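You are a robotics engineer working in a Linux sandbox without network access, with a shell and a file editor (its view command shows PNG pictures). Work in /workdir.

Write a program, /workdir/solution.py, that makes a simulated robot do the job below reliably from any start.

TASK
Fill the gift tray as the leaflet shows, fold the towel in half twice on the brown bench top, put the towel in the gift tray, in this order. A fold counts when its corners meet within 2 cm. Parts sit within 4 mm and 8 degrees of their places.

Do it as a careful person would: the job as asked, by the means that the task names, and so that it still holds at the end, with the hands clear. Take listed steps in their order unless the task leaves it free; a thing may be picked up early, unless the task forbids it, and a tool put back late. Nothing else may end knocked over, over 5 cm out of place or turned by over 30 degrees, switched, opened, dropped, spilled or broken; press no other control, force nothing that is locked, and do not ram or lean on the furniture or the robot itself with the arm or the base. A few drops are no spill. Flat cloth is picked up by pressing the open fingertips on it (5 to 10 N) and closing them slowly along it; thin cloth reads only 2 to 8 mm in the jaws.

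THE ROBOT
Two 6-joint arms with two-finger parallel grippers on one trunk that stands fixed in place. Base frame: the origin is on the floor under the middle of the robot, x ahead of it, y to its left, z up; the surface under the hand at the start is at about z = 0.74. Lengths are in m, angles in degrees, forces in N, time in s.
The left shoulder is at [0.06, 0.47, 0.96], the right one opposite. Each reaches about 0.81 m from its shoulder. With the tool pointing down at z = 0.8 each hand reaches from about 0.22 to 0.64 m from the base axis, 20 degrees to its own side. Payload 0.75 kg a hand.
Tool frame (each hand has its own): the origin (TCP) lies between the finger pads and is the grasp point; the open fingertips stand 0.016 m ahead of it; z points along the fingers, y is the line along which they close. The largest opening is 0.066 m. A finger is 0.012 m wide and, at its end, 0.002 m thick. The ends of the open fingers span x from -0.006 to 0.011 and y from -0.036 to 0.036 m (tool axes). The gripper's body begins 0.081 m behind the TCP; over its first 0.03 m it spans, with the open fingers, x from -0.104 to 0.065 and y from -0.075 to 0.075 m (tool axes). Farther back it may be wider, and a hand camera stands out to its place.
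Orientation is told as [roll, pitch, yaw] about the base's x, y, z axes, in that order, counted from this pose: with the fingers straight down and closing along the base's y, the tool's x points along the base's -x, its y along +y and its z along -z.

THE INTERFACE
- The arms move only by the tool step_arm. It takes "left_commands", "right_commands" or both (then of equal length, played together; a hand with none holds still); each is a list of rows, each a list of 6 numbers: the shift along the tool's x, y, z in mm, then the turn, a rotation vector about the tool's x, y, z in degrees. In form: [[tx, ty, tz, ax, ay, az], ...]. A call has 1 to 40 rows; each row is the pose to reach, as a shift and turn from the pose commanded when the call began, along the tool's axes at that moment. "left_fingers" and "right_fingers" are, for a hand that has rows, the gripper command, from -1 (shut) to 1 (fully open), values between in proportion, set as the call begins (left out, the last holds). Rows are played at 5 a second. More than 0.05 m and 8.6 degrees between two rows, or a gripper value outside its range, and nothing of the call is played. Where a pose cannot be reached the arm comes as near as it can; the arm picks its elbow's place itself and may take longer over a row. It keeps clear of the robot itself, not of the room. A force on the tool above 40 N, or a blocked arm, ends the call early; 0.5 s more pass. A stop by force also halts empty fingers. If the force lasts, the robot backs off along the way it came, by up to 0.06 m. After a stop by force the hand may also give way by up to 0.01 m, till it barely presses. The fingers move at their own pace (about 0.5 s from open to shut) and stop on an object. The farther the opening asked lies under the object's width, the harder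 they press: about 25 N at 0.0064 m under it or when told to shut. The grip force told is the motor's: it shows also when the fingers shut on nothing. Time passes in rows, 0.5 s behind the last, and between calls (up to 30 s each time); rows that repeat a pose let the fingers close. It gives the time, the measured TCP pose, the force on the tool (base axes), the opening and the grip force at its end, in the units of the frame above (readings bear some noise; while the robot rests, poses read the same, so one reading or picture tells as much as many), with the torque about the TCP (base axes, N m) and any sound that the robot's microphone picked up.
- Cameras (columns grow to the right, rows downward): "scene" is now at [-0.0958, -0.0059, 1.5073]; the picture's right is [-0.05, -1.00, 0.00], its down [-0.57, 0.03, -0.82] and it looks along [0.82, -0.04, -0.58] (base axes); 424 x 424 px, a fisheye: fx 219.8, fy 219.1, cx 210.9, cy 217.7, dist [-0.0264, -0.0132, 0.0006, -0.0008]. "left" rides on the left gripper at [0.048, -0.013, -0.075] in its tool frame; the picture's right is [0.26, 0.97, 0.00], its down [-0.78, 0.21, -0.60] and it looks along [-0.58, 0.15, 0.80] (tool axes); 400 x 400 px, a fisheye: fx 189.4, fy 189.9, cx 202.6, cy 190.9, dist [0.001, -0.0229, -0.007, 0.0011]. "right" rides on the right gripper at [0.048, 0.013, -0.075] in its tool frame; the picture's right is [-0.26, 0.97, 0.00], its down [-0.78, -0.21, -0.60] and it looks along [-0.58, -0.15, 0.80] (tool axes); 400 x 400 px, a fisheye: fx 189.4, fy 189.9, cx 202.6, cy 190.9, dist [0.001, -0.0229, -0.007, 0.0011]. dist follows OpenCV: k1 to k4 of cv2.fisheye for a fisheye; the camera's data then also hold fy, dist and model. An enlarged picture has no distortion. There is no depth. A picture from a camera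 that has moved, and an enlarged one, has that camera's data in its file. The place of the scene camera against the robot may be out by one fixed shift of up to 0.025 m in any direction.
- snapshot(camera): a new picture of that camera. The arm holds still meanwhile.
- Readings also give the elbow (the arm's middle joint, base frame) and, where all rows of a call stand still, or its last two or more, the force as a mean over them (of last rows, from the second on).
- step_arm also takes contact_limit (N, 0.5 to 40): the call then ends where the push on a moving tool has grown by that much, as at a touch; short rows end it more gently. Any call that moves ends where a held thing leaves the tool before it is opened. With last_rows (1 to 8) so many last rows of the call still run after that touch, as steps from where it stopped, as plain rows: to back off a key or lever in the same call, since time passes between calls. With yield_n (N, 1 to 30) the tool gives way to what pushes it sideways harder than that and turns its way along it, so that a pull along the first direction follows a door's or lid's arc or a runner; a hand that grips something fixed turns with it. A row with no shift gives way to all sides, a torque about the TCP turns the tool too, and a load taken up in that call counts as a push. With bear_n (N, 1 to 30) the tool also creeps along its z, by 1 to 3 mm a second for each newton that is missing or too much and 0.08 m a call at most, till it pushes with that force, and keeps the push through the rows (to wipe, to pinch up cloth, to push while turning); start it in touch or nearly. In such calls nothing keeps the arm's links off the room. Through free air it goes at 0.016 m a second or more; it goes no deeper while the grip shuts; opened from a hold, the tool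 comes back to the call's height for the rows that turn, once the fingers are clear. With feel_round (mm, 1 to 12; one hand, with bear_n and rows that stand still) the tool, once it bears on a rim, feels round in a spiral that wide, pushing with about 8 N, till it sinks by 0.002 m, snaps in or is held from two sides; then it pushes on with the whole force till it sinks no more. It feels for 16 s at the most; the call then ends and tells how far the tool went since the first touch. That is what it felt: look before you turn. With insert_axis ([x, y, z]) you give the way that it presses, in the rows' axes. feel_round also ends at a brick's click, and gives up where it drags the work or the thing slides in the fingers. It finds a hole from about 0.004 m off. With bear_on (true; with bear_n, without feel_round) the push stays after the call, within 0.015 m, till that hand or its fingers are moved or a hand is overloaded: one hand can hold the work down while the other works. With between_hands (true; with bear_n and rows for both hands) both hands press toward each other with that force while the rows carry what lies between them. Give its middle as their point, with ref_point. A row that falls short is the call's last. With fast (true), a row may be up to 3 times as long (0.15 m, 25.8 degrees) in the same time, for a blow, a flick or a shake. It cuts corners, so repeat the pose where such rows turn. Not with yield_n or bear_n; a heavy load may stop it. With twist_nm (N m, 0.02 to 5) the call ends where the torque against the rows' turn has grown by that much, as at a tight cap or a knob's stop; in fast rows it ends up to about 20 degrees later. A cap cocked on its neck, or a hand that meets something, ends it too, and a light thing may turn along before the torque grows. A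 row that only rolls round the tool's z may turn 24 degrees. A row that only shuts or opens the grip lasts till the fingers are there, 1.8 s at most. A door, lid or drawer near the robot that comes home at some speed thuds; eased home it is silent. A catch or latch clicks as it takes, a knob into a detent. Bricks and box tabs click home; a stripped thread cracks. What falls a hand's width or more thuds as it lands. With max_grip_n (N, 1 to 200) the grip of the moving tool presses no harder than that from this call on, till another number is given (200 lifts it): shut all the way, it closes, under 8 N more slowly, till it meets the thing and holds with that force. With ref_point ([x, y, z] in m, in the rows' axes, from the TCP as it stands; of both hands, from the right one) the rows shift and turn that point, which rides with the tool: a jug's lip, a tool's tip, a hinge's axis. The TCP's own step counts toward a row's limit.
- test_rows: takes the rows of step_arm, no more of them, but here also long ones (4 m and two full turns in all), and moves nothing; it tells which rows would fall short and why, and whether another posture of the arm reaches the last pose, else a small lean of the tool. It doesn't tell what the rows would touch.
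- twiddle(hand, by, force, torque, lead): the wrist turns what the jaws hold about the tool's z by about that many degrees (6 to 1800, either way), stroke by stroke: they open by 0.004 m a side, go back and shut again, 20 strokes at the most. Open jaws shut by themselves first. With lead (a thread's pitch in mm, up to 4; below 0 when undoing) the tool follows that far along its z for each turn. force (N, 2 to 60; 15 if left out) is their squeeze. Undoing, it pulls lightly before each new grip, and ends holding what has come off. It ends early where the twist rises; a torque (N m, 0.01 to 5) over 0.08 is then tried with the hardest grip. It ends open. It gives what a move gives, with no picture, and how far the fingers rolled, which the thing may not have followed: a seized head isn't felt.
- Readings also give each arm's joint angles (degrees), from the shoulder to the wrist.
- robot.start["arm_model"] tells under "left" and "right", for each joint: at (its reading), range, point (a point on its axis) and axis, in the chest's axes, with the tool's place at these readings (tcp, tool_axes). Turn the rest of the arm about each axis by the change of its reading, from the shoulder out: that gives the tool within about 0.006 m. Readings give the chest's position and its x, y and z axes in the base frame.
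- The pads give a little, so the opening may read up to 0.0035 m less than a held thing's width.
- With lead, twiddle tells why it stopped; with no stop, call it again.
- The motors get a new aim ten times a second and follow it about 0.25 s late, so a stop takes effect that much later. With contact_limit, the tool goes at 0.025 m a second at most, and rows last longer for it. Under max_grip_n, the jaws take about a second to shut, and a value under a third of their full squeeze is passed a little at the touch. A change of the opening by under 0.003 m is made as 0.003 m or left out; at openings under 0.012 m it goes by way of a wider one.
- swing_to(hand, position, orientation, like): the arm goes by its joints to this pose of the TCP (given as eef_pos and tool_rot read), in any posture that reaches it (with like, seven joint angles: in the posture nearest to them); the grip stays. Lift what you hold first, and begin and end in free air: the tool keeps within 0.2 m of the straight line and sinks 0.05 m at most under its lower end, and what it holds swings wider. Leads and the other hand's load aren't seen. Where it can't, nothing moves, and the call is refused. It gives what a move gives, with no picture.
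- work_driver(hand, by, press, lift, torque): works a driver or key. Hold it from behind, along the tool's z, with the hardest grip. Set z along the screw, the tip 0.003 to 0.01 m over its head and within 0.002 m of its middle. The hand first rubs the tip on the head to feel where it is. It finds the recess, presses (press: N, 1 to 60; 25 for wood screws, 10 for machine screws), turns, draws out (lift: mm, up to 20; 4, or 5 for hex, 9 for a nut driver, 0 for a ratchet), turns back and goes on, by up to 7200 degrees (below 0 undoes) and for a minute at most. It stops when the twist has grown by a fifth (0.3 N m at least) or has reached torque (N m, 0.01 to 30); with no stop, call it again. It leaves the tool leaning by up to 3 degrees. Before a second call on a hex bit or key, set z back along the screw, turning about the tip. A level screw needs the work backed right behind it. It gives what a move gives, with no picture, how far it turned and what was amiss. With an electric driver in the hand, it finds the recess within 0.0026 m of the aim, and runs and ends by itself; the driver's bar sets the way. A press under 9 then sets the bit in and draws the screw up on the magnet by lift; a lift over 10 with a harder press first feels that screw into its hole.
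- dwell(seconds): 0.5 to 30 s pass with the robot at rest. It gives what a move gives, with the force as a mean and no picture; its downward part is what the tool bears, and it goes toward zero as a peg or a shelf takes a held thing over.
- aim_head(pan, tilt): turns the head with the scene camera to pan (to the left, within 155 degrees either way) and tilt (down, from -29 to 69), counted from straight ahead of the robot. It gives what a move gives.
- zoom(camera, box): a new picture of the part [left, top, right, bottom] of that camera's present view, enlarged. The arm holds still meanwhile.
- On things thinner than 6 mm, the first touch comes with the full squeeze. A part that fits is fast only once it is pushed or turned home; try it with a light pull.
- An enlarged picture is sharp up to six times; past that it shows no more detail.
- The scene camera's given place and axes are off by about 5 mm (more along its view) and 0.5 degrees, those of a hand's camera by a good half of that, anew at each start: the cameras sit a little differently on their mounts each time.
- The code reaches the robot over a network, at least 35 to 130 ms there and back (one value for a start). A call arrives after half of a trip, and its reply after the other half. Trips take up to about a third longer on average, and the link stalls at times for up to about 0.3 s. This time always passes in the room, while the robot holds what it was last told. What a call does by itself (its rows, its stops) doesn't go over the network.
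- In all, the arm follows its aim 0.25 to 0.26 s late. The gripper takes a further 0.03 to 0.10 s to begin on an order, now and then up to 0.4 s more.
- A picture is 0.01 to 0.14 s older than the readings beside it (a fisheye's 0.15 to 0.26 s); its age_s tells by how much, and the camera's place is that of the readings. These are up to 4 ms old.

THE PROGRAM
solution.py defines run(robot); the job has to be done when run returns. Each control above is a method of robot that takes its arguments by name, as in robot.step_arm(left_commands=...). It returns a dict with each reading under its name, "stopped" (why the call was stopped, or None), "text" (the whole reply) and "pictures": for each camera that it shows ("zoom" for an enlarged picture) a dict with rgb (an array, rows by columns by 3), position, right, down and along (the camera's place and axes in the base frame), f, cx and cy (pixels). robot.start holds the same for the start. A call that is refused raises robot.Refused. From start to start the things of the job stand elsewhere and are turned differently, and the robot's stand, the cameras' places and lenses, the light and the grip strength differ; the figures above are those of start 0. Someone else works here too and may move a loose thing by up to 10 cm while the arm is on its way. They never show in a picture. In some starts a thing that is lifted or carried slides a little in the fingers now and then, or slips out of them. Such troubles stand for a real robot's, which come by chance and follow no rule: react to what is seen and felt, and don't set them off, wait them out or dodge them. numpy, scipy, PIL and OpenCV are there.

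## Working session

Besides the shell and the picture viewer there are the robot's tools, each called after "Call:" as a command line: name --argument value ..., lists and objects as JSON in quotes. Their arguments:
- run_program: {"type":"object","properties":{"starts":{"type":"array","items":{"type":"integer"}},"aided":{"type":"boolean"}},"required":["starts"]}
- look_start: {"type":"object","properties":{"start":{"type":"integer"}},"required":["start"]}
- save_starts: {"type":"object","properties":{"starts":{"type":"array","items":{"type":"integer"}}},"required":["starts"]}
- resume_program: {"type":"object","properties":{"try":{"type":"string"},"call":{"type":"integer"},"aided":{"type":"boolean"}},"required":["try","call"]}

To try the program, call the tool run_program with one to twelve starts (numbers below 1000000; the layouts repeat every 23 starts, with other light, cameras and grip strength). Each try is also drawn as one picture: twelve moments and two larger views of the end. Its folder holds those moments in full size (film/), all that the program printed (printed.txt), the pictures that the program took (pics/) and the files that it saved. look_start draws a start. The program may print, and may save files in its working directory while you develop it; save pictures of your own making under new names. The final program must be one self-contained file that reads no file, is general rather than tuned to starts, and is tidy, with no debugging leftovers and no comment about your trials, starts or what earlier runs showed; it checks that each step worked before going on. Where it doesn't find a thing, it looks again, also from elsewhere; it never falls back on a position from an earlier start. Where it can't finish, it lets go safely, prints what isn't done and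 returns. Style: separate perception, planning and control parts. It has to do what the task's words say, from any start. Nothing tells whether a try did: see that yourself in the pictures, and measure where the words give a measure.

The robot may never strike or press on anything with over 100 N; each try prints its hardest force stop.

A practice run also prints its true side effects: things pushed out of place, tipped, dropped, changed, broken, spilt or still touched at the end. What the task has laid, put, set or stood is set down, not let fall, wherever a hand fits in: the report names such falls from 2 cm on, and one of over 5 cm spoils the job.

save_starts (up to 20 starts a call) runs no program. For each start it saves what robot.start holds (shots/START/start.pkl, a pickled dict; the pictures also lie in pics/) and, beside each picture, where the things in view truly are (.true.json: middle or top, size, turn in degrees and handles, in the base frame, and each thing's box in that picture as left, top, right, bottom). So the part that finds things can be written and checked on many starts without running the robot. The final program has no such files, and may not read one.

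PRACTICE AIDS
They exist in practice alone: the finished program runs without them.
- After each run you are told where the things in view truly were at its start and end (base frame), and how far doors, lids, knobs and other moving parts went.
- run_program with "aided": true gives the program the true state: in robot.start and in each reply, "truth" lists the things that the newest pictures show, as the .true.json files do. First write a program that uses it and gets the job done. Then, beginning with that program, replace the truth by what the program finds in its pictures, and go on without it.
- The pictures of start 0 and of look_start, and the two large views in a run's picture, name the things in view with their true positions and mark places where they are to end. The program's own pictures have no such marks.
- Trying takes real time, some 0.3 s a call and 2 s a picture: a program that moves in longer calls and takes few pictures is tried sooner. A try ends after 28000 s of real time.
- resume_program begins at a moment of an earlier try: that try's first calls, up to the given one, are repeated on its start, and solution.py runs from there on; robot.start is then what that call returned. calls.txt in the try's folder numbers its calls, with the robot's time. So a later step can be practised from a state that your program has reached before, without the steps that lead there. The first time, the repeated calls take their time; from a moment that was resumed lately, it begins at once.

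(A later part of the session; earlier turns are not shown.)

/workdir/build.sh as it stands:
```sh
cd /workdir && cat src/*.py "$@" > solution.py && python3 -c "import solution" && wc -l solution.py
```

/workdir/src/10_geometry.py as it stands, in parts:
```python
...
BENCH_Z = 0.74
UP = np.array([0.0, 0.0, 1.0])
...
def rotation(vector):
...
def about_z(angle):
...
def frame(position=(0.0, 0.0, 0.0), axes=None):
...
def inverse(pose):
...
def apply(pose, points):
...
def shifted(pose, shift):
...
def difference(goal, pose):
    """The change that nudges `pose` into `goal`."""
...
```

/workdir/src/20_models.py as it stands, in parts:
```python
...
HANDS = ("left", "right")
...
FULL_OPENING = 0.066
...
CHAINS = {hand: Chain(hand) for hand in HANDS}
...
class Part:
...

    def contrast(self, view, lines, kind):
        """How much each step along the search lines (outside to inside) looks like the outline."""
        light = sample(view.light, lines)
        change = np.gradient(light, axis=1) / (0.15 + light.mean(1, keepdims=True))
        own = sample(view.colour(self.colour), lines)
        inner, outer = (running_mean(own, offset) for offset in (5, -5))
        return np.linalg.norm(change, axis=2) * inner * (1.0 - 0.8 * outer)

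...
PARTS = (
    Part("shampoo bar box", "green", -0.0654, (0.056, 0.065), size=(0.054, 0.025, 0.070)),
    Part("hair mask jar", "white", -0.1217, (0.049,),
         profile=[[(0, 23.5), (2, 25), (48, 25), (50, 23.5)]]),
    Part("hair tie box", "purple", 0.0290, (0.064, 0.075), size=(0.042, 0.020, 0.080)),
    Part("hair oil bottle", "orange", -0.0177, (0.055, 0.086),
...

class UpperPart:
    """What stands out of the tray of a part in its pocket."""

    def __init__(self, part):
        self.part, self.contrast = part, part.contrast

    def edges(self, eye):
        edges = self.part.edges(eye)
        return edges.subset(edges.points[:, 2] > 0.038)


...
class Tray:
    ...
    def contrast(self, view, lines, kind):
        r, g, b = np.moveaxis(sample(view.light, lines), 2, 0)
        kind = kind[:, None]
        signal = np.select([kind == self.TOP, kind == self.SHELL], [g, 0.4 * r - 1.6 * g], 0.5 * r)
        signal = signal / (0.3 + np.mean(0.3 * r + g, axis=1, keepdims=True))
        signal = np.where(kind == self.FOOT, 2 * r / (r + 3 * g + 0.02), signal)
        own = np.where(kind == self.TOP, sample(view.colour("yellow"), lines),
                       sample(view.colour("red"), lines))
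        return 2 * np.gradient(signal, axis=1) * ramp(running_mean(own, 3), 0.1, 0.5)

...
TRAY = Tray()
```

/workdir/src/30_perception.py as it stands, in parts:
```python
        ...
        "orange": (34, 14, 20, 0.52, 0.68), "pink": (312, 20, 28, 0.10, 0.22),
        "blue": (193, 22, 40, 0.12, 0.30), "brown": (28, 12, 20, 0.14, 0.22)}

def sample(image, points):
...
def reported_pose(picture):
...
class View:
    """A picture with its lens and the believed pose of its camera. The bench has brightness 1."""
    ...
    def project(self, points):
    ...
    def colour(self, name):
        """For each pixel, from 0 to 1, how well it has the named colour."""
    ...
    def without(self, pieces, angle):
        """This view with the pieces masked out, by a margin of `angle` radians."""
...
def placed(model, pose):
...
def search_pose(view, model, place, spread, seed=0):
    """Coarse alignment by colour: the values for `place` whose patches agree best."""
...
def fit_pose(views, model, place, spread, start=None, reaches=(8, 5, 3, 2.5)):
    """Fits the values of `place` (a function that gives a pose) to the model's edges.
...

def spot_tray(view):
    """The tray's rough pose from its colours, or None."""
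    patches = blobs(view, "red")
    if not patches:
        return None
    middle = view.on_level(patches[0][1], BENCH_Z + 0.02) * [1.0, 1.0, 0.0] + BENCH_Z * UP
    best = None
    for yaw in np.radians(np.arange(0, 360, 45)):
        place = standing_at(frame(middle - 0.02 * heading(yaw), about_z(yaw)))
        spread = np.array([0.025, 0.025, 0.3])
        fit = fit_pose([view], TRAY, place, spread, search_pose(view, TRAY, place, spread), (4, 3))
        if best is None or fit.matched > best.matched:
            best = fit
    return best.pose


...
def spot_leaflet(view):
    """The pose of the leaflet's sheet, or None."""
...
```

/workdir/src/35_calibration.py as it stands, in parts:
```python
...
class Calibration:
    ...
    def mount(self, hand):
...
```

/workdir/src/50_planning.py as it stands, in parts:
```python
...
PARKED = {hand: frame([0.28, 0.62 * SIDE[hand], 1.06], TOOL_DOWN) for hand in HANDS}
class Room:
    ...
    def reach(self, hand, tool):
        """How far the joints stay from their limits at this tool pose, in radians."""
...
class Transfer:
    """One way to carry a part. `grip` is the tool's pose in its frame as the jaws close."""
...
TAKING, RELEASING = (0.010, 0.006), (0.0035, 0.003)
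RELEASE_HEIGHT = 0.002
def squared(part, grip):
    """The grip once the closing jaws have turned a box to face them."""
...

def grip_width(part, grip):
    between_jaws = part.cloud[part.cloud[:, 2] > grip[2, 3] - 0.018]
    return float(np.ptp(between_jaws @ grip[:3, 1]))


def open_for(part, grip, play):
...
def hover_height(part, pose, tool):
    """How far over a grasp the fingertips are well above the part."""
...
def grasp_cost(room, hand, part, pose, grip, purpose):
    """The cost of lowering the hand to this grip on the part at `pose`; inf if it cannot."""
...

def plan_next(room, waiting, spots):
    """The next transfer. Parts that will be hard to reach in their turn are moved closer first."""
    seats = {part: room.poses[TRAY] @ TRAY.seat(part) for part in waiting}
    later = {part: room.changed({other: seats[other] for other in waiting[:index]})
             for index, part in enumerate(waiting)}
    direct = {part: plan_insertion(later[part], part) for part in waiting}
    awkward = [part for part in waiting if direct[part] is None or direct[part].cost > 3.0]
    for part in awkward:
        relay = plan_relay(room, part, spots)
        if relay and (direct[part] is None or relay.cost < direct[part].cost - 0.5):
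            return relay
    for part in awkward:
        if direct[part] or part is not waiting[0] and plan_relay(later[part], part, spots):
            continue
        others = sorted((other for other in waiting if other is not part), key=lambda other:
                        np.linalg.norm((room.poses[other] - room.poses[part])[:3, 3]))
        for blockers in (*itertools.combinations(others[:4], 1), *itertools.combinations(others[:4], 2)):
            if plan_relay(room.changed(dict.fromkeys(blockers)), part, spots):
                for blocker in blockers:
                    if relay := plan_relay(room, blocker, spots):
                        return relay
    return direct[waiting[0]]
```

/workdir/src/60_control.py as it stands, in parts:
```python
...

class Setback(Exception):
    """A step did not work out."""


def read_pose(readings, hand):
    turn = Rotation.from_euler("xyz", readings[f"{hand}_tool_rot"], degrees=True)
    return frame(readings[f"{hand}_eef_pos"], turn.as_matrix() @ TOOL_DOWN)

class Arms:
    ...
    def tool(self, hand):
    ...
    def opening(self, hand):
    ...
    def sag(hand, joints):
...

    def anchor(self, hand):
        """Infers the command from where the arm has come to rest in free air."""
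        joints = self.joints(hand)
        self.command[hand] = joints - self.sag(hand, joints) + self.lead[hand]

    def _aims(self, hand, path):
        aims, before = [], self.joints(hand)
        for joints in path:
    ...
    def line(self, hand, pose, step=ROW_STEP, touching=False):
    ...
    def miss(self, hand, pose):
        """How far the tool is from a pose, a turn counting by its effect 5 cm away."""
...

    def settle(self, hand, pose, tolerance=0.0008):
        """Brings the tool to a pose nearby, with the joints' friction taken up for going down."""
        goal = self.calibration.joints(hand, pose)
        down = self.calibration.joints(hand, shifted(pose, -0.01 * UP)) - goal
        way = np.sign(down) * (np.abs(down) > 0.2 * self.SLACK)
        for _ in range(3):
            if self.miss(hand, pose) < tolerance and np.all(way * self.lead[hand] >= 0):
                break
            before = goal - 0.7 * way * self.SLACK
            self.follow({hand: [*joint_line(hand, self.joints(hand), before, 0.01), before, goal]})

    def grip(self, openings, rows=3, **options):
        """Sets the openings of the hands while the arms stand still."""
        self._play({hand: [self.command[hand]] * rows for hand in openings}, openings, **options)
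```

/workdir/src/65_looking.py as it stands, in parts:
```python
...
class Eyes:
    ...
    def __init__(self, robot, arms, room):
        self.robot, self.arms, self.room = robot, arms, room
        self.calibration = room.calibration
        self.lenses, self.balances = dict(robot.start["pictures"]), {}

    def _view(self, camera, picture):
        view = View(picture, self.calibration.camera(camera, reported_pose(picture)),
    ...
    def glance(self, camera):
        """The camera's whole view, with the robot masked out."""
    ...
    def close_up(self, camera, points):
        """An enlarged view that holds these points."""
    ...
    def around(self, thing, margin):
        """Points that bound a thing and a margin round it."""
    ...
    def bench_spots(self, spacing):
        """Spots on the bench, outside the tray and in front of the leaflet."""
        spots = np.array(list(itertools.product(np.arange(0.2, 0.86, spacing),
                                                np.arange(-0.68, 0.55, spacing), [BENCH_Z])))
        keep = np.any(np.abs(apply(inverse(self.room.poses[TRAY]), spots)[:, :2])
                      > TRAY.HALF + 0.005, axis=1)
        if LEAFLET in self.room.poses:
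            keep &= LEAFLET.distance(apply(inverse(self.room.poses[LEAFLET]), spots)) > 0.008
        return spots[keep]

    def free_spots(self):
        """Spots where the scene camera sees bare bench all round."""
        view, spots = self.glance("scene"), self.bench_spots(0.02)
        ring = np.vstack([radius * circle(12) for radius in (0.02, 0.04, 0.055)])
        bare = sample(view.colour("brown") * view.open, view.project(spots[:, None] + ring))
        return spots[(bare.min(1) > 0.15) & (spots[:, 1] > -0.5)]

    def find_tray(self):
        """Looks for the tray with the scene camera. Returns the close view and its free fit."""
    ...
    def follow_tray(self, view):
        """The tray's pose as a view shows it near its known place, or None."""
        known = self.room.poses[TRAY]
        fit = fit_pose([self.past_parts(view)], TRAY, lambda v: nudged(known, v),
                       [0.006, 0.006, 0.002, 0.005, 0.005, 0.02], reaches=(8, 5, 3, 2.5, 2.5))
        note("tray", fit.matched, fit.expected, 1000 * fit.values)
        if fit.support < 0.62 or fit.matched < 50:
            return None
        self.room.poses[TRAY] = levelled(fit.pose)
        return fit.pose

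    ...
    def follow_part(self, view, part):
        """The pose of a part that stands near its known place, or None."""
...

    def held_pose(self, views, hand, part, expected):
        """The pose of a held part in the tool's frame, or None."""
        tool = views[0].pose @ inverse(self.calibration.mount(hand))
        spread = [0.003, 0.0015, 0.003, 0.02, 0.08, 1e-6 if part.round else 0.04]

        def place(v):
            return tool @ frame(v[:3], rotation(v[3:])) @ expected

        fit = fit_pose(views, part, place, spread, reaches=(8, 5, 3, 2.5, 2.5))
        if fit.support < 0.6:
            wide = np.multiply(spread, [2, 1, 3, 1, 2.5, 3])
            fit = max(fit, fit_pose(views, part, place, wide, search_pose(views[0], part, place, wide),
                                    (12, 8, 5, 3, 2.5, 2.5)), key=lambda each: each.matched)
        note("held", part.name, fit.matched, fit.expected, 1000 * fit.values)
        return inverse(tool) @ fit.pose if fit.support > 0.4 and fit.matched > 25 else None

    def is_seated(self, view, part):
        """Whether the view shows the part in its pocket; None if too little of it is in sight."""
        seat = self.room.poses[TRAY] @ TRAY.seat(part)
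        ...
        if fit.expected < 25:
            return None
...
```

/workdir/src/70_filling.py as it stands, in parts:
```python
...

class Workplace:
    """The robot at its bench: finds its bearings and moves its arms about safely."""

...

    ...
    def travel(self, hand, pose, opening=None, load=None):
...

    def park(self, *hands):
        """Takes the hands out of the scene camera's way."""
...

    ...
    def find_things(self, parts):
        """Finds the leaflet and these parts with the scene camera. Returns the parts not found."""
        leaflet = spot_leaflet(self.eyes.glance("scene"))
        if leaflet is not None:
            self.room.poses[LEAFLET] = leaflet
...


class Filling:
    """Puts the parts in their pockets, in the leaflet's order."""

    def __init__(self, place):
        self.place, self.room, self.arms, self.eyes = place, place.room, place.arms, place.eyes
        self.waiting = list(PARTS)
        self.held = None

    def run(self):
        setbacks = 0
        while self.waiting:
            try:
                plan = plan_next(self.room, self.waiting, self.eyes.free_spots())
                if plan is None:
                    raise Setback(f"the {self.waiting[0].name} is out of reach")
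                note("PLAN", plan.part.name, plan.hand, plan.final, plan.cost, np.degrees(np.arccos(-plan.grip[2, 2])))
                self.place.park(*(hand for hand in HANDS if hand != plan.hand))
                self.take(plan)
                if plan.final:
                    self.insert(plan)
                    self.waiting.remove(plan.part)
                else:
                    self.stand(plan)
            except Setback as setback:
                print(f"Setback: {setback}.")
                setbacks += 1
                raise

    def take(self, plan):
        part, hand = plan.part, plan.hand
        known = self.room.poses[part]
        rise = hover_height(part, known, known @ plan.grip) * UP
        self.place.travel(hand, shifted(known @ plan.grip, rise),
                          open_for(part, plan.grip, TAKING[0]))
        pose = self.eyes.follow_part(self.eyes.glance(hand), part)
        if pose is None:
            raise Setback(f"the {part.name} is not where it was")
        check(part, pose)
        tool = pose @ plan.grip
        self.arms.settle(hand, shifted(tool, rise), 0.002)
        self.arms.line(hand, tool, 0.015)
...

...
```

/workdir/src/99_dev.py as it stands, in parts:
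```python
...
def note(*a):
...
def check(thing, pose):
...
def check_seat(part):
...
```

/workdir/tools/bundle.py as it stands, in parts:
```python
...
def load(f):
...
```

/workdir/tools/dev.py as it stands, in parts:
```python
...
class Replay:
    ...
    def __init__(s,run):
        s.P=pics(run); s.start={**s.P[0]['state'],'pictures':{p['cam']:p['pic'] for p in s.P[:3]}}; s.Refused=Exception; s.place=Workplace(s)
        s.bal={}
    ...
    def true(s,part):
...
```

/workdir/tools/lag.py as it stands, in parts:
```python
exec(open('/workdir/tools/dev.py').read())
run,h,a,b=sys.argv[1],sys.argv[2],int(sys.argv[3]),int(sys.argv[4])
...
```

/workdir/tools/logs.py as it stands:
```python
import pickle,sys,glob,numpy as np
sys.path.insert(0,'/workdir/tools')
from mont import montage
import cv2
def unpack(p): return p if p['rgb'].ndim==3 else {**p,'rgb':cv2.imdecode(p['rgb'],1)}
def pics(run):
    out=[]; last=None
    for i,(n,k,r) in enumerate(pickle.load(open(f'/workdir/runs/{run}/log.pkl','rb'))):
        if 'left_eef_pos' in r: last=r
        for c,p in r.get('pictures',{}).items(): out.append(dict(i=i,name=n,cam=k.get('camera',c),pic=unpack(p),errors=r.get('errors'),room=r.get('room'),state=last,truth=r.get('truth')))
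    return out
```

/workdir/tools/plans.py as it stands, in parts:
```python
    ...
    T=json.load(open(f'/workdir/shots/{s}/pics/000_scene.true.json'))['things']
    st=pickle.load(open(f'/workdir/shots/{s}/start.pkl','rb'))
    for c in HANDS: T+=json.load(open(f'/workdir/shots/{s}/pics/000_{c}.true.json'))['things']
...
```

View /workdir/view/a.png

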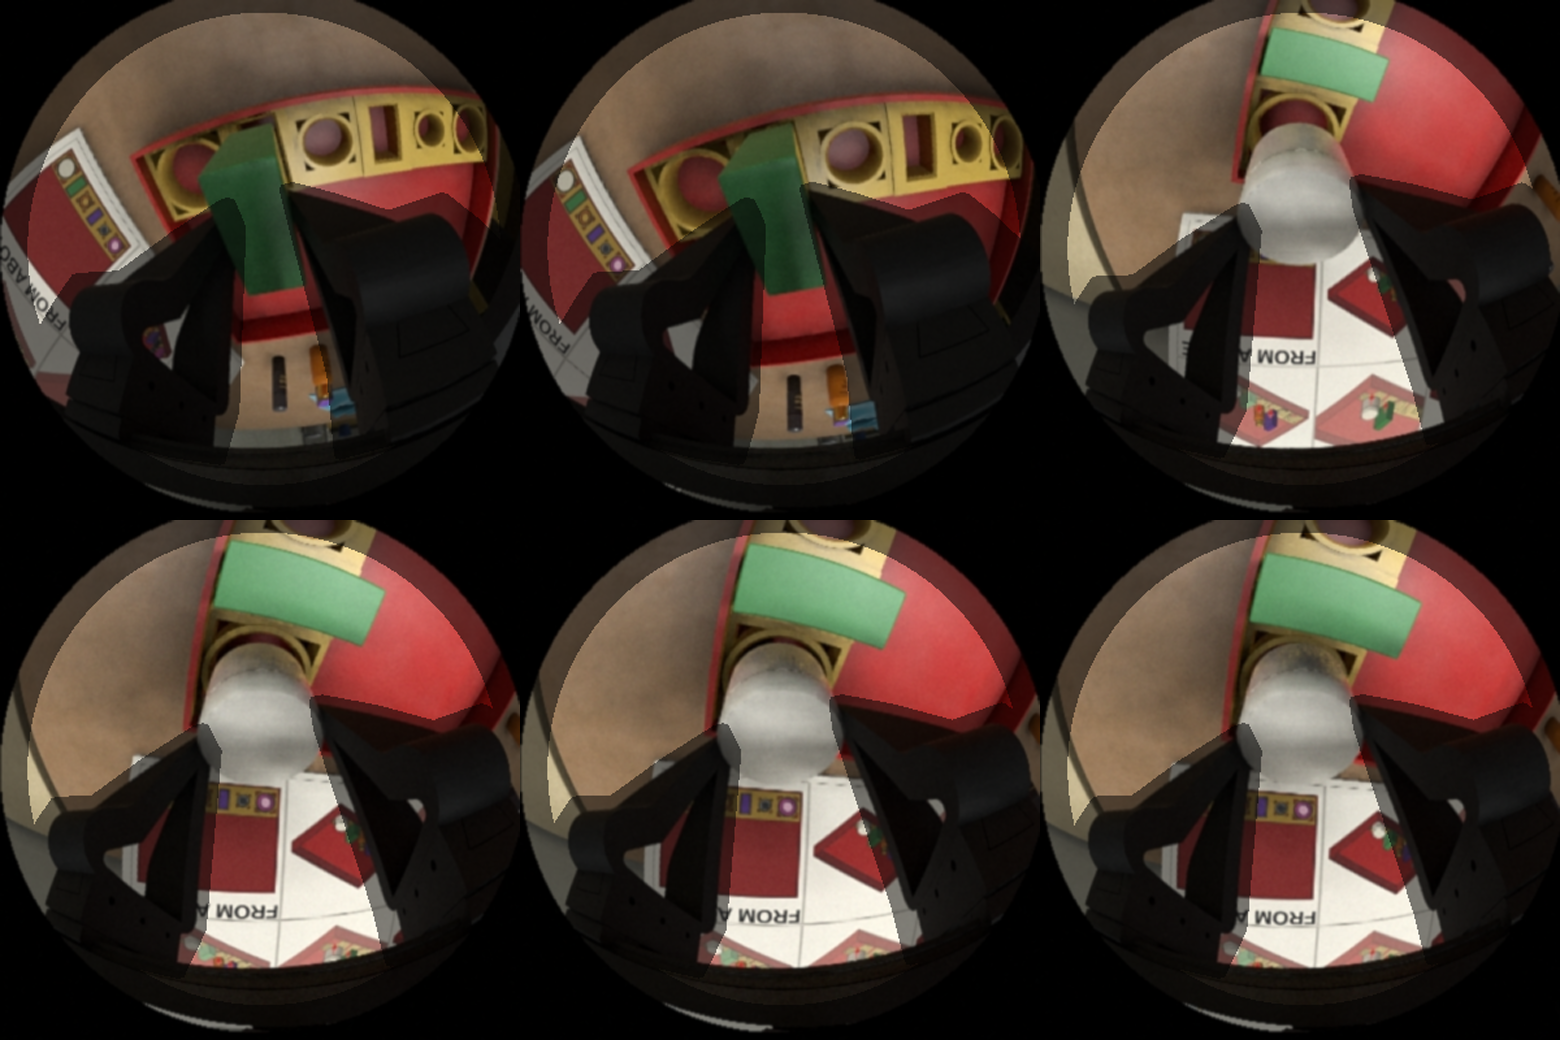

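```bash
cd /workdir && python3 - <<'EOF'
import re
def sub(path, old, new, count=1):
    s=open(path).read()
    assert s.count(old)>=1, (path, old)
    open(path,'w').write(s.replace(old,new,count))

# models
sub('src/20_models.py','''    def contrast(self, view, lines, kind):
        """How much each step along the search lines (outside to inside) looks like the outline."""
        light = sample(view.light, lines)
        change = np.gradient(light, axis=1) / (0.15 + light.mean(1, keepdims=True))
        own = sample(view.colour(self.colour), lines)
''','''    def contrast(self, view, lines, kind, trust=0.0):
        """How much each step along the search lines (outside to inside) looks like the outline.

        With `trust`, edges count a little even where the colour is not the part's.
        """
        light = sample(view.light, lines)
        change = np.gradient(light, axis=1) / (0.15 + light.mean(1, keepdims=True))
        own = sample(view.colour(self.colour), lines)
''')
sub('src/20_models.py','''np.linalg.norm(change, axis=2) * inner * (1.0 - 0.8 * outer)''','''np.linalg.norm(change, axis=2) * np.maximum(inner, trust) * (1.0 - 0.8 * outer)''')
sub('src/20_models.py','''class UpperPart:''','''class HeldPart:
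    """A part in the hand, where it may mirror the things round it."""

    def __init__(self, part):
        self.edges, self.patches = part.edges, part.patches
        self.contrast = functools.partial(part.contrast, trust=0.3)


class UpperPart:''')
sub('src/20_models.py','''sample(view.colour("yellow"), lines),''','''sample(view.colour("cream"), lines),''')
sub('src/30_perception.py','''        "blue": (193, 22, 40, 0.12, 0.30), "brown": (28, 12, 20, 0.14, 0.22)}''','''        "blue": (193, 22, 40, 0.12, 0.30), "brown": (28, 12, 20, 0.14, 0.22),
        "cream": (45, 12, 20, 0.18, 0.30)}''')
sub('src/30_perception.py','''def spot_tray(view):''','''def spot_bench_edge(view):
    """The x from which on the bench top is in sight: floor and stand are darker."""
    xs = np.arange(0.15, 0.34, 0.004)
    grid = np.array([[(x, y, BENCH_Z) for y in np.arange(-0.4, 0.4, 0.02)] for x in xs])
    brightness = np.median(sample(view.rgb[..., 0], view.project(grid)), axis=1)
    return float(xs[np.argmax(np.gradient(brightness))])


def spot_tray(view):''')

# control
sub('src/60_control.py','''    def anchor(self, hand):
        """Infers the command from where the arm has come to rest in free air."""
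        joints = self.joints(hand)
        self.command[hand] = joints - self.sag(hand, joints) + self.lead[hand]
''','''    def anchor(self, hand):
        """Infers the command from where the arm rests in free air, as far as friction allows."""
        joints = self.joints(hand)
        rest = joints - self.sag(hand, joints)
        self.lead[hand] = np.clip(self.command.get(hand, rest) - rest, -self.SLACK, self.SLACK)
        self.command[hand] = rest + self.lead[hand]
''')
s=open('src/60_control.py').read()
a=s.index('    def settle('); b=s.index('    def grip(')
s=s[:a]+'''    def sink(self, hand, pose, heights, tolerance=0.0):
        """Lowers the tool toward a pose by slow steps, till it is within `tolerance` of above it.

        Steps that keep going down turn few joints back, so friction spoils them least.
        """
        for height in heights:
            goal = shifted(pose, height * UP)
            self.line(hand, goal, max(0.003, 0.25 * self.miss(hand, goal)))
            note("  sink", height, 1000 * difference(self.tool(hand), goal))
            if np.linalg.norm((goal - self.tool(hand))[:2, 3]) < tolerance:
                break

'''+s[b:]
open('src/60_control.py','w').write(s)
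EOF
cat > /tmp/v.py <<'EOF'
exec(open('/workdir/tools/dev.py').read())
import os
for s in range(0,23):
    st=pickle.load(open(f'/workdir/shots/{s}/start.pkl','rb'))
    p=st['pictures']['scene']; v=View(p,reported_pose(p))
    tr=json.load(open(glob.glob(f'/workdir/shots/{s}/pics/*scene.true.json')[0]))
    things=tr if isinstance(tr,list) else tr.get('things',tr)
    b=[t for t in things if 'bench' in t['name'] or 'table' in t['name']]
    print(s,round(spot_bench_edge(v),3),[ (t['name'],t.get('centre',t.get('top'))) for t in b][:1])
EOF
python3 /tmp/v.py
```

```text
0 0.238 [('brown bench top', [0.605, 0.02, 0.74])]
1 0.298 [('brown bench top', [0.655, 0.12, 0.74])]
2 0.222 [('brown bench top', [0.605, 0.02, 0.74])]
3 0.294 [('brown bench top', [0.655, 0.07, 0.74])]
4 0.234 [('brown bench top', [0.605, 0.02, 0.74])]
5 0.242 [('brown bench top', [0.605, 0.02, 0.74])]
6 0.222 [('brown bench top', [0.605, 0.02, 0.74])]
7 0.246 [('brown bench top', [0.605, 0.02, 0.74])]
8 0.214 [('brown bench top', [0.605, -0.08, 0.74])]
9 0.226 [('brown bench top', [0.605, -0.08, 0.74])]
10 0.242 [('brown bench top', [0.605, 0.02, 0.74])]
11 0.21 [('brown bench top', [0.605, 0.12, 0.74])]
12 0.218 [('brown bench top', [0.555, 0.12, 0.74])]
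13 0.29 [('brown bench top', [0.655, 0.07, 0.74])]
14 0.238 [('brown bench top', [0.605, -0.03, 0.74])]
15 0.23 [('brown bench top', [0.555, 0.07, 0.74])]
16 0.246 [('brown bench top', [0.605, 0.02, 0.74])]
17 0.226 [('brown bench top', [0.605, -0.03, 0.74])]
18 0.238 [('brown bench top', [0.605, 0.02, 0.74])]
19 0.27 [('brown bench top', [0.655, 0.07, 0.74])]
20 0.302 [('brown bench top', [0.655, 0.07, 0.74])]
21 0.226 [('brown bench top', [0.605, 0.12, 0.74])]
22 0.238 [('brown bench top', [0.605, 0.02, 0.74])]
```

```bash
cd /workdir && python3 - <<'EOF'
def sub(path, old, new, count=1):
    s=open(path).read()
    assert s.count(old)>=1, (path, old)
    open(path,'w').write(s.replace(old,new,count))
def between(path, a, b, new):
    s=open(path).read(); i=s.index(a); j=s.index(b,i) if b else len(s)
    open(path,'w').write(s[:i]+new+s[j:])

sub('src/65_looking.py','''        return spots[(bare.min(1) > 0.15) & (spots[:, 1] > -0.5)]''',
'''        return spots[(bare.min(1) > 0.15) & (spots[:, 1] > -0.5)
                     & (spots[:, 0] > self.bench_edge + 0.055)]''')
sub('src/65_looking.py','''        self.lenses, self.balances = dict(robot.start["pictures"]), {}
''','''        self.lenses, self.balances = dict(robot.start["pictures"]), {}
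        self.bench_edge = 0.2
''')
sub('src/65_looking.py','''np.arange(0.2, 0.86, spacing)''','''np.arange(self.bench_edge, 0.86, spacing)''')
sub('src/65_looking.py','''if fit.support < 0.62 or fit.matched < 50:''','''if fit.support < 0.5 or fit.matched < 40:''')
between('src/65_looking.py','    def held_pose(','    def is_seated(','''    def held_pose(self, view, hand, part, expected, measured):
        """The pose of a held part in the tool's frame, or None.

        An `expected` pose that was `measured` stands unless the part has clearly slid.
        """
        tool, model = view.pose @ inverse(self.calibration.mount(hand)), HeldPart(part)
        spread = np.array([0.003, 0.0015, 0.002, 0.02, 0.06, 1e-6 if part.round else 0.04])

        def place(v):
            return tool @ frame(v[:3], rotation(v[3:])) @ expected

        wide = spread * [2, 1, 4, 1, 3, 3]
        fits = [fit_pose([view], model, place, spread * 0.1, reaches=(2.5, 2.5))] * measured + [
            fit_pose([view], model, place, spread, reaches=(7, 5, 3, 2.5, 2.5)),
            fit_pose([view], model, place, wide, search_pose(view, model, place, wide),
                     (9, 6, 4, 3, 2.5, 2.5))]
        best = fits[0]
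        for fit in fits[1:]:
            if fit.support > best.support + 0.14:
                best = fit
        note("held", part.name, [(f.matched, f.expected) for f in fits], 1000 * best.values)
        return inverse(tool) @ best.pose if best.support > 0.35 and best.matched > 20 else None

''')

sub('src/70_filling.py','''        leaflet = spot_leaflet(self.eyes.glance("scene"))
''','''        view = self.eyes.glance("scene")
        self.eyes.bench_edge, leaflet = spot_bench_edge(view), spot_leaflet(view)
''')
between('src/70_filling.py','class Filling:',None,'''class Filling:
    """Puts the parts in their pockets, in the leaflet's order."""

    DEPTH = TRAY.POCKET_TOP - TRAY.FLOOR
    PRESS = 0.0025

    def __init__(self, place):
        self.place, self.room, self.arms, self.eyes = place, place.room, place.arms, place.eyes
        self.waiting = list(PARTS)
        self.plan = self.held = None

    def run(self):
        persist(self.work, self.recover, 10)

    def work(self):
        while self.waiting:
            if self.held is None:
                self.choose()
                self.take()
            if self.plan.final:
                self.insert()
                self.waiting.remove(self.plan.part)
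            else:
                self.stand()

    def recover(self):
        """Backs off after a setback and finds out where everything is now."""
        if self.plan:
            part, hand = self.plan.part, self.plan.hand
            if self.held is not None and not self.holds():
                self.held = None
            self.place.back_off(hand)
            self.place.travel(hand, self.place.parking(hand, self.load), load=self.load)
        self.eyes.find_tray()
        view = self.eyes.close_up("scene", self.eyes.around(TRAY, 0.06))
        free = [part for part in PARTS if self.held is None or part is not self.plan.part]
        seated = [part for part in PARTS if part not in self.waiting]
        for part in free:
            self.room.poses[part] = self.room.poses[TRAY] @ TRAY.seat(part)
            if part in self.waiting:
                del self.room.poses[part]
        missing = self.place.find_things([part for part in free if part not in seated])
        for part in missing:
            if self.eyes.is_seated(view, part):
                self.room.poses[part] = self.room.poses[TRAY] @ TRAY.seat(part)
                self.waiting.remove(part)
            else:
                raise Defeat(f"the {part.name} is not to be found")
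        if self.held is not None:
            self.plan = plan_delivery(self.room, self.plan, inverse(self.held),
                                      self.eyes.free_spots(), self.plan.part is self.waiting[0])
            if self.plan is None:
                raise Defeat("there is no place to put down what the hand holds")

    @property
    def load(self):
        return None if self.held is None else (self.plan.part, self.held)

    def holds(self):
        width = grip_width(self.plan.part, inverse(self.held))
        return abs(self.arms.opening(self.plan.hand) - width) < 0.009

    def choose(self):
        self.plan = plan_next(self.room, self.waiting, self.eyes.free_spots())
        if self.plan is None:
            raise Setback(f"the {self.waiting[0].name} is out of reach")
        note("PLAN", self.plan.part.name, self.plan.hand, self.plan.final, self.plan.cost, np.degrees(np.arccos(-self.plan.grip[2, 2])))
        self.place.park(*(hand for hand in HANDS if hand != self.plan.hand))

    def take(self):
        part, hand, grip = self.plan.part, self.plan.hand, self.plan.grip
        known = self.room.poses[part]
        rise = hover_height(part, known, known @ grip)
        self.place.travel(hand, shifted(known @ grip, rise * UP), open_for(part, grip, TAKING[0]))
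        pose = self.eyes.follow_part(self.eyes.glance(hand), part)
        if pose is None:
            raise Setback(f"the {part.name} is not where it was")
        check(part, pose)
        self.arms.sink(hand, pose @ grip, (rise - 0.012, 0.012, 0.0))
        if self.arms.miss(hand, pose @ grip) > 0.008:
            raise Setback(f"something is in the way to the {part.name}")
        self.arms.grip({hand: 0.0}, 5)
        tool = self.arms.tool(hand)
        self.held = gripped(part, inverse(pose) @ tool)
        note("width", self.arms.opening(hand), grip_width(part, inverse(self.held)))
        if not self.holds():
            self.held = None
            self.arms.grip({hand: open_for(part, grip, TAKING[0])})
            raise Setback(f"the jaws missed the {part.name}")
        del self.room.poses[part]
        self.arms.line(hand, shifted(tool, rise * UP), 0.015)
        self.measure_held(self.eyes.glance(hand), False)

    def measure_held(self, view, measured=True):
        part, hand = self.plan.part, self.plan.hand
        held = self.eyes.held_pose(view, hand, part, self.held, measured) if self.holds() else None
        if held is None:
            raise Setback(f"the {part.name} is not in the hand as it was")
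        self.held = held
        check(part, self.arms.tool(hand) @ held)

    def stand(self):
        part, hand, goal = self.plan.part, self.plan.hand, self.plan.goal
        self.place.travel(hand, shifted(goal, 0.035 * UP) @ inverse(self.held), load=self.load)
        self.measure_held(self.eyes.glance(hand))
        self.arms.sink(hand, goal @ inverse(self.held), (0.018, 0.008))
        self.release(goal, goal, TAKING[0] / 2)
        if self.eyes.follow_part(self.eyes.glance(hand), part) is None:
            raise Setback(f"the {part.name} does not stand where it was put")
        check(part, self.room.poses[part])

    def release(self, aim, pose, play):
        """Sets the part down at `aim`, lets go and lifts the hand; the part is then at `pose`."""
        part, hand = self.plan.part, self.plan.hand
        tool = aim @ inverse(self.held)
        self.arms.line(hand, shifted(tool, -self.PRESS * UP), 0.004, True)
        note("down", 1000 * difference(self.arms.tool(hand), tool), self.arms.readings[hand + "_force"])
        if (self.arms.tool(hand) - tool)[2, 3] > 0.009:
            raise Setback(f"the {part.name} does not go down")
        check_seat(part)
        self.arms.grip({hand: min(FULL_OPENING, self.arms.opening(hand) + 2 * play + 0.002)}, 4)
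        self.held, self.room.poses[part] = None, pose
        self.arms.line(hand, shifted(tool, hover_height(part, pose, tool) * UP), 0.012)

    def sight_pocket(self, pocket):
        """Looks at the held part and the tray. Returns the pose that the part is to have."""
        part, hand = self.plan.part, self.plan.hand
        view = self.eyes.glance(hand)
        self.measure_held(view)
        tray = self.eyes.follow_tray(view.without(placed(part, self.arms.tool(hand) @ self.held), 0.02))
        if tray is None:
            raise Setback("the gift tray is not where it was")
        return tray @ pocket

    def insert(self):
        part, hand, seat = self.plan.part, self.plan.hand, self.plan.goal
        pocket = inverse(self.room.poses[TRAY]) @ seat
        self.place.travel(hand, shifted(seat, 0.075 * UP) @ inverse(self.held), load=self.load)
        seat = self.sight_pocket(pocket)
        for _ in range(3):
            self.arms.sink(hand, seat @ inverse(self.held), self.DEPTH + np.array([0.028, 0.016]))
            seat = self.sight_pocket(pocket)
            tool = seat @ inverse(self.held)
            self.arms.sink(hand, tool, self.DEPTH + np.array([0.009, 0.006, 0.004]), 0.001)
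            check_seat(part)
            self.arms.line(hand, shifted(tool, (self.DEPTH - 0.010) * UP), 0.004, True)
            short = (self.arms.tool(hand) - tool)[2, 3] - (self.DEPTH - 0.010)
            note("short", short * 1000, self.arms.readings[hand + "_force"])
            if short < 0.005:
                break
        else:
            raise Setback(f"the {part.name} meets the rim of its pocket")
        self.release(seat, self.room.poses[TRAY] @ pocket, RELEASING[0])
        if self.eyes.is_seated(self.eyes.glance(hand), part) is False:
            raise Setback(f"the {part.name} does not sit in its pocket")
        check_seat(part)
''')
sub('src/70_filling.py','''    def park(self, *hands):''','''    def back_off(self, hand):
        """Lifts a hand that is low down, as far as it can go straight up."""
        tool = self.arms.tool(hand)
        for lift in np.arange(BENCH_Z + 0.2 - tool[2, 3], 0.01, -0.02):
            if self.room.reach(hand, shifted(tool, lift * UP)) > 0.0:
                self.arms.line(hand, shifted(tool, lift * UP), 0.015)
                return

    def parking(self, hand, load):
        """Where a hand waits; with a load, it keeps its slant."""
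        if load is None:
            return PARKED[hand]
        axes = self.arms.tool(hand)[:3, :3]
        poses = [frame(PARKED[hand][:3, 3] + [0.1, 0.0, -0.06], about_z(turn) @ axes)
                 for turn in np.radians(np.arange(0, 360, 15))]
        return max(poses, key=lambda pose: self.room.reach(hand, pose))

    def park(self, *hands):''')
sub('src/70_filling.py','''class Workplace:''','''def persist(work, recover, patience):
    """Does the work; after each setback, up to `patience` times, it recovers and goes on."""
    for attempt in range(patience + 1):
        try:
            if attempt:
                recover()
            return work()
        except Setback as setback:
            print(f"Setback: {setback}.")
            reason = str(setback)
    raise Defeat(reason)


class Workplace:''')
sub('src/60_control.py','''class Setback(Exception):
    """A step did not work out."""
''','''class Setback(Exception):
    """A step did not work out."""


class Defeat(Exception):
    """The job cannot be finished."""
''')
sub('src/50_planning.py','''def grip_width(part, grip):''','''def gripped(part, grip):
    """The part's pose in the tool's frame once the jaws have shut at this grip."""
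    held = inverse(squared(part, grip))
    return shifted(held, [0.0, -apply(held, grip[2, 3] * UP)[1], 0.0])


def grip_width(part, grip):''')
sub('src/50_planning.py','''def plan_next(room, waiting, spots):''','''def plan_delivery(room, plan, grip, spots, due):
    """A new goal for a part in the hand: its pocket if it is `due`, else a free spot; or None."""
    part, hand = plan.part, plan.hand
    yaws = np.radians(np.arange(0, 360, 15))
    seat = room.poses[TRAY] @ TRAY.seat(part)
    goals = [(seat @ frame(axes=about_z(yaw)), True) for yaw in yaws[::1 if part.round else 12]
             if due and hand == "right"]
    spans = np.linalg.norm((spots - CHAINS["right"].shoulder)[:, :2], axis=1)
    goals += [(frame(spot, about_z(yaw)), False)
              for spot in spots[np.argsort(np.abs(spans - 0.45))[:200:8]] for yaw in yaws[::3]]
    plans = [Transfer(part, hand, grip, goal, 5.0 * (not final) + grasp_cost(
        room, hand, part, shifted(goal, RELEASE_HEIGHT * UP), grip, RELEASING), final)
        for goal, final in goals]
    return min((plan for plan in plans if plan.cost < np.inf), key=lambda plan: plan.cost,
               default=None)


def plan_next(room, waiting, spots):''')
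EOF
sh build.sh
```

```text
1907 solution.py
```

Call:
run_program --starts '[2,3,5]' --aided true

```text
start 2: the program ran to its end; ended at 393 s after 185 calls; force stops 0; side effects: none; picture: runs/009_start2/film.png
truly, at the start (base frame, m): gift tray middle [0.449, -0.286, 0.76], turned 91.0 degrees; hair mask jar middle [0.4, -0.053, 0.765], turned 105.0 degrees; shampoo bar box middle [0.33, -0.08, 0.775], turned -94.0 degrees; hair oil bottle middle [0.508, -0.047, 0.785], turned -54.0 degrees; hair tie box middle [0.509, 0.024, 0.78], turned 73.0 degrees; hair mist bottle middle [0.579, -0.033, 0.789], turned -60.0 degrees; conditioner bottle middle [0.283, 0.023, 0.799], turned -172.0 degrees; towel middle [0.404, 0.303, 0.757], its own corners [[0.321, 0.422, 0.743], [0.415, 0.323, 0.743], [0.549, 0.191, 0.743], [0.3, 0.17, 0.743]], 36% lying open; brown bench top top [0.605, 0.02, 0.74], turned -90.0 degrees; gift tray top [0.449, -0.253, 0.744], turned 91.0 degrees
truly, at the end (base frame, m): gift tray middle [0.449, -0.286, 0.76], turned 91.0 degrees; hair mask jar middle [0.572, -0.374, 0.769], turned 93.0 degrees; shampoo bar box middle [0.515, -0.374, 0.779], turned -89.0 degrees; hair oil bottle middle [0.508, -0.047, 0.785], turned -54.0 degrees; hair tie box middle [0.509, 0.024, 0.78], turned 73.0 degrees; hair mist bottle middle [0.579, -0.033, 0.789], turned -60.0 degrees; conditioner bottle middle [0.283, 0.023, 0.799], turned -172.0 degrees; towel middle [0.404, 0.303, 0.757], its own corners [[0.321, 0.422, 0.743], [0.415, 0.323, 0.743], [0.549, 0.191, 0.743], [0.3, 0.17, 0.743]], 36% lying open; brown bench top top [0.605, 0.02, 0.74], turned -90.0 degrees; gift tray top [0.449, -0.253, 0.744], turned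 91.0 degrees; gift set leaflet middle [0.753, -0.242, 0.873], turned -85.0 degrees
30.0
[130 276s] follow hair tie box 64 142 [  1.5   0.2 -23.1]
Setback: the hair tie box is not where it was.
[137 287s] found hair tie box 141 142 [510.1  21.5]
[137 287s] found hair oil bottle 133 135 [508.2 -49.7]
[137 287s] found hair mist bottle 108 134 [579.7 -36.1]
[137 287s] found conditioner bottle 157 162 [282.4  21.1]
[138 287s] PLAN hair tie box right True 1.3416 30.0
[141 300s] follow hair tie box 58 142 [  1.6  -0.  -47.2]
Setback: the hair tie box is not where it was.
[148 311s] found hair tie box 140 142 [510.1  21.5]
[148 311s] found hair oil bottle 134 135 [508.2 -49.7]
[148 311s] found hair mist bottle 108 134 [579.7 -36.1]
[148 311s] found conditioner bottle 157 162 [282.4  21. ]
[149 311s] PLAN hair tie box right True 1.3395 30.0
[152 323s] follow hair tie box 53 142 [  2.3  -0.1 -75.3]
Setback: the hair tie box is not where it was.
[159 334s] found hair tie box 140 142 [510.   21.5]
[159 334s] found hair oil bottle 133 135 [508.2 -49.7]
[159 334s] found hair mist bottle 108 134 [579.7 -36.1]
[159 334s] found conditioner bottle 158 162 [282.4  21. ]
[160 334s] PLAN hair tie box right True 1.342 30.0
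[163 346s] follow hair tie box 66 142 [   3.7    0.1 -139.2]
Setback: the hair tie box is not where it was.
[170 357s] found hair tie box 140 142 [510.1  21.5]
[170 357s] found hair oil bottle 134 135 [508.2 -49.7]
[170 357s] found hair mist bottle 108 134 [579.7 -36.1]
[170 357s] found conditioner bottle 158 162 [282.4  21. ]
[171 357s] PLAN hair tie box right True 1.3405 30.0
[174 370s] follow hair tie box 63 142 [  1.4   0.3 -18.8]
Setback: the hair tie box is not where it was.
[181 380s] found hair tie box 140 142 [510.1  21.5]
[181 380s] found hair oil bottle 134 135 [508.2 -49.7]
[181 380s] found hair mist bottle 108 134 [579.7 -36.1]
[181 380s] found conditioner bottle 157 162 [282.4  21.1]
[182 380s] PLAN hair tie box right True 1.3405 30.0
[185 393s] follow hair tie box 51 142 [  1.6  -0.2 -48.1]
Setback: the hair tie box is not where it was.
Traceback (most recent call last):
  File "solution.py", line 1902, in run
    _run(Logged(robot))
    ~~~~^^^^^^^^^^^^^^^
  File "solution.py", line 1818, in run
    Filling(place).run()
    ~~~~~~~~~~~~~~~~~~^^
  File "solution.py", line 1668, in run
    persist(self.work, self.recover, 10)
    ~~~~~~~^^^^^^^^^^^^^^^^^^^^^^^^^^^^^
  File "solution.py", line 1551, in persist
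    raise Defeat(reason)
<run_path>.Defeat: the hair tie box is not where it was

[185 393s] real 661.7027 cpu 34.0583

start 3: the program ran to its end; ended at 219 s after 107 calls; force stops 1, the hardest at 40 N; side effects: gift soap is still touched; picture: runs/009_start3/film.png
truly, at the start (base frame, m): gift tray middle [0.514, -0.3, 0.76], turned 5.0 degrees; hair mask jar middle [0.325, -0.06, 0.765], turned 24.0 degrees; shampoo bar box middle [0.459, 0.03, 0.775], turned 87.0 degrees; hair oil bottle middle [0.49, -0.068, 0.785], turned 140.0 degrees; hair tie box middle [0.415, -0.057, 0.78], turned -67.0 degrees; hair mist bottle middle [0.596, -0.05, 0.789], turned -71.0 degrees; conditioner bottle middle [0.604, 0.024, 0.799], turned 5.0 degrees; towel middle [0.453, 0.331, 0.757], its own corners [[0.343, 0.429, 0.743], [0.461, 0.357, 0.743], [0.618, 0.245, 0.743], [0.375, 0.184, 0.743]], 37% lying open; brown bench top top [0.655, 0.07, 0.74], turned -90.0 degrees; gift tray top [0.547, -0.298, 0.744], turned 5.0 degrees
truly, at the end (base frame, m): gift tray middle [0.513, -0.301, 0.76], turned 4.0 degrees; hair mask jar middle [0.325, -0.06, 0.765], turned 24.0 degrees; shampoo bar box middle [0.384, -0.625, 0.967], turned -89.0 degrees; hair oil bottle middle [0.49, -0.068, 0.785], turned 140.0 degrees; hair tie box middle [0.415, -0.057, 0.78], turned -67.0 degrees; hair mist bottle middle [0.596, -0.05, 0.789], turned -71.0 degrees; conditioner bottle middle [0.341, 0.035, 0.799], turned -69.0 degrees; towel middle [0.453, 0.331, 0.757], its own corners [[0.343, 0.429, 0.743], [0.461, 0.357, 0.743], [0.618, 0.245, 0.743], [0.375, 0.184, 0.743]], 37% lying open; brown bench top top [0.655, 0.07, 0.74], turned -90.0 degrees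; gift tray top [0.546, -0.298, 0.744], turned 4.0 degrees; sun fluid box middle [0.585, -0.77, 0.789], turned -75.0 degrees; wide lock lid middle [0.5, -0.845, 0.757], turned -99.0 degrees; tall security case middle [0.605, -0.86, 0.783], turned -78.0 degrees
0.2   0.2  -0.6 -31.4  20.9  -8.8]
[85 189s]    truth-est shampoo bar box [ 1.7 -3.3 -4.8] -3.7 tilt 11
[85 189s] tray 241 241 [-0.3 -0.2  0.9  0.4 -1.5  0.8]
[86 191s]   sink 0.0332 [-0.4 -0.5 -0.7 -0.6  3.5 -1.9]
[86 191s]    true in seat shampoo bar box [ 1.  -3.7 28. ] -4.0 tilt 11
[87 193s] short 14.419 [-5.2, 0.3, 35.2]
[88 194s]   sink 0.0522 [-1.3  0.3 -5.4  1.8  8.7  3.8]
[89 196s]   sink 0.0402 [ 1.2  0.1  3.3  1.  -6.9 -3.6]
[90 196s] held shampoo bar box [(21, 83), (76, 85), (89, 109)] [  0.6   0.4  -1.3 -26.9  45.7  25.8]
[90 196s]    truth-est shampoo bar box [ 3.2 -6.2 -5.9] -3.4 tilt 11
[90 196s] tray 247 248 [ 0.3  0.   0.6  0.3 -1.7 -0.3]
[91 198s]   sink 0.0332 [ 0.6  0.4  0.5 -3.4  5.   2.1]
[91 198s]    true in seat shampoo bar box [ 3.8 -5.9 29. ] -3.0 tilt 10
[92 200s] short 14.6017 [-2.8, 1.8, 35.9]
[93 202s]   sink 0.0522 [-2.7 -0.2 -4.6 -4.7  6.8  3. ]
[94 203s]   sink 0.0402 [ 0.3  0.8  2.8  0.4 -3.7  3.6]
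[95 203s] held shampoo bar box [(26, 85), (75, 87), (71, 79)] [  0.3   0.5  -1.  -21.4  41.2   8.6]
[95 203s]    truth-est shampoo bar box [ 5.6 -7.8 -6.8] -2.9 tilt 10
[95 203s] tray 204 206 [ 0.2  0.   0.6 -0.4 -1.5 -0.8]
[96 205s]   sink 0.0332 [ 1.5 -0.6  0.9  0.9 -1.2 -5.3]
[97 207s]   sink 0.0302 [ 0.3 -1.2  0.7 -0.9 -3.  -0.1]
[98 208s]   sink 0.0282 [ 0.6 -0.8  2.5  0.8 -6.5 -3.9]
[98 208s]    true in seat shampoo bar box [ 5.7 -8.  25. ] -3.0 tilt 9
Setback: the arm stopped: stopped in row 6 (right hand): the force on the tool passed its limit at 40 N (the readings are from after the stop); the commanded pose is now the measured one.
[106 217s] found hair mask jar 123 124 [323.9 -59.2]
[106 217s] found hair tie box 132 142 [413.7 -56.1]
[106 217s] found hair oil bottle 104 135 [489.2 -67.4]
[106 217s] found hair mist bottle 122 134 [595.1 -48.3]
[106 217s] found conditioner bottle 163 165 [339.5  35.3]
Traceback (most recent call last):
  File "solution.py", line 1902, in run
    _run(Logged(robot))
    ~~~~^^^^^^^^^^^^^^^
  File "solution.py", line 1818, in run
    Filling(place).run()
    ~~~~~~~~~~~~~~~~~~^^
  File "solution.py", line 1668, in run
    persist(self.work, self.recover, 10)
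    ~~~~~~~^^^^^^^^^^^^^^^^^^^^^^^^^^^^^
  File "solution.py", line 1546, in persist
    recover()
    ~~~~~~~^^
  File "solution.py", line 1708, in recover
    raise Defeat("there is no place to put down what the hand holds")
<run_path>.Defeat: there is no place to put down what the hand holds

[107 217s] real 395.7829 cpu 16.9355

start 5: the program ran to its end; ended at 200 s after 100 calls; force stops 0; side effects: none; picture: runs/009_start5/film.png
truly, at the start (base frame, m): gift tray middle [0.513, -0.36, 0.76], turned -97.0 degrees; hair mask jar middle [0.302, -0.076, 0.765], turned 32.0 degrees; shampoo bar box middle [0.615, -0.071, 0.775], turned 171.0 degrees; hair oil bottle middle [0.308, 0.063, 0.785], turned -99.0 degrees; hair tie box middle [0.566, -0.183, 0.78], turned 177.0 degrees; hair mist bottle middle [0.558, -0.02, 0.789], turned -61.0 degrees; conditioner bottle middle [0.439, -0.046, 0.799], turned -15.0 degrees; towel middle [0.461, 0.293, 0.759], its own corners [[0.336, 0.363, 0.743], [0.461, 0.31, 0.743], [0.623, 0.232, 0.743], [0.39, 0.14, 0.743]], 35% lying open; brown bench top top [0.605, 0.02, 0.74], turned -90.0 degrees; gift tray top [0.509, -0.392, 0.744], turned -97.0 degrees
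truly, at the end (base frame, m): gift tray middle [0.513, -0.359, 0.76], turned -97.0 degrees; hair mask jar middle [0.302, -0.076, 0.765], turned 32.0 degrees; shampoo bar box middle [0.46, -0.262, 0.787], turned 82.0 degrees; hair oil bottle middle [0.308, 0.063, 0.785], turned -99.0 degrees; hair tie box middle [0.566, -0.183, 0.78], turned 177.0 degrees; hair mist bottle middle [0.413, -0.14, 0.789], turned -31.0 degrees; conditioner bottle middle [0.439, -0.046, 0.799], turned -15.0 degrees; towel middle [0.461, 0.293, 0.759], its own corners [[0.336, 0.363, 0.743], [0.461, 0.31, 0.743], [0.623, 0.232, 0.743], [0.39, 0.14, 0.743]], 35% lying open; brown bench top top [0.605, 0.02, 0.74], turned -90.0 degrees; gift tray top [0.509, -0.392, 0.744], turned -97.0 degrees; sun fluid box middle [0.535, -0.82, 0.789], turned -75.0 degrees; wide lock lid middle [0.45, -0.895, 0.757], turned -99.0 degrees
ight True 0.2206 0.0
[72 165s] follow shampoo bar box 97 149 [-0.8  0.5 -0.3]
[72 165s]    truth-est shampoo bar box [-1.8 -1.6  0. ] 0.2 tilt 0
[73 167s]   sink 0.033 [ 0.  -1.  -0.8 -1.8  0.6 -0.3]
[74 169s]   sink 0.012 [-2.  -0.2 -0.5 -2.8  4.   0.6]
[75 171s]   sink 0.0 [-0.8 -0.2 -0.6 -4.  -1.2  2. ]
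[76 172s] width 0.0241 0.025
[78 174s] held shampoo bar box [(97, 106), (95, 105)] [0.4 0.3 1.3 4.1 3.4 8.7]
[78 174s]    truth-est shampoo bar box [-1.1 -0.5  0.5] 0.2 tilt 0
[80 177s] held shampoo bar box [(62, 105), (88, 105), (98, 107)] [  0.8   0.5  -0.8 -27.5   3.6  11. ]
[80 177s]    truth-est shampoo bar box [-0.7  0.2 -0.2] 0.3 tilt 0
[80 177s] tray 434 460 [ 0.2 -0.2 -0.   0.1  2.   0.6]
[81 179s]   sink 0.0522 [ 0.8 -1.4  0.3  2.1 -0.4 -0.9]
[82 181s]   sink 0.0402 [-0.2 -0.2 -0.3 -1.5  3.1  5.6]
[83 181s] held shampoo bar box [(51, 106), (81, 104), (71, 77)] [  -5.9   -0.9    7.8    0.4 -275.5  -20.9]
[83 181s]    truth-est shampoo bar box [ -2.9 -12.5   8. ] -0.5 tilt 1
[83 181s] tray 407 436 [-0.  -0.3  0.3  0.1  1.4  0.5]
[84 183s]   sink 0.0332 [ 0.2  2.1  0.6  5.  -4.1 -4. ]
[85 184s]   sink 0.0302 [ 0.  -0.1 -0.4  3.2 -4.2  2.8]
[85 184s]    true in seat shampoo bar box [ 9.2  1.3 41. ] -1.0 tilt 15
[86 186s] short -2.457 [-1.9, -1.2, 3.4]
[87 188s] down [-0.5  4.5  4.2 -2.5 -8.8 13.9] [-4.8, -0.7, 15.0]
[87 188s]    true in seat shampoo bar box [ 6.4 -0.  17. ] -1.0 tilt 24
[90 191s] seated shampoo bar box 25 79 [ -0.4  -0.2  -0.2   7.4  -6.  -20.6]
Setback: the shampoo bar box does not sit in its pocket.
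[97 198s] found hair mask jar 124 124 [304.5 -74.9]
[97 198s] found hair tie box 118 142 [ 568.7 -184.2]
[97 198s] found hair oil bottle 127 127 [310.1  64.3]
[97 198s] found hair mist bottle 108 133 [ 415.7 -139.4]
[97 198s] found conditioner bottle 167 169 [441.8 -45. ]
[100 198s] seated shampoo bar box 13 72 [ 0.1  0.3 -0.  -3.8  1.2 -1.1]
Traceback (most recent call last):
  File "solution.py", line 1902, in run
    _run(Logged(robot))
    ~~~~^^^^^^^^^^^^^^^
  File "solution.py", line 1818, in run
    Filling(place).run()
    ~~~~~~~~~~~~~~~~~~^^
  File "solution.py", line 1668, in run
    persist(self.work, self.recover, 10)
    ~~~~~~~^^^^^^^^^^^^^^^^^^^^^^^^^^^^^
  File "solution.py", line 1546, in persist
    recover()
    ~~~~~~~^^
  File "solution.py", line 1703, in recover
    raise Defeat(f"the {part.name} is not to be found")
<run_path>.Defeat: the shampoo bar box is not to be found

[100 198s] real 337.1367 cpu 19.3996
```

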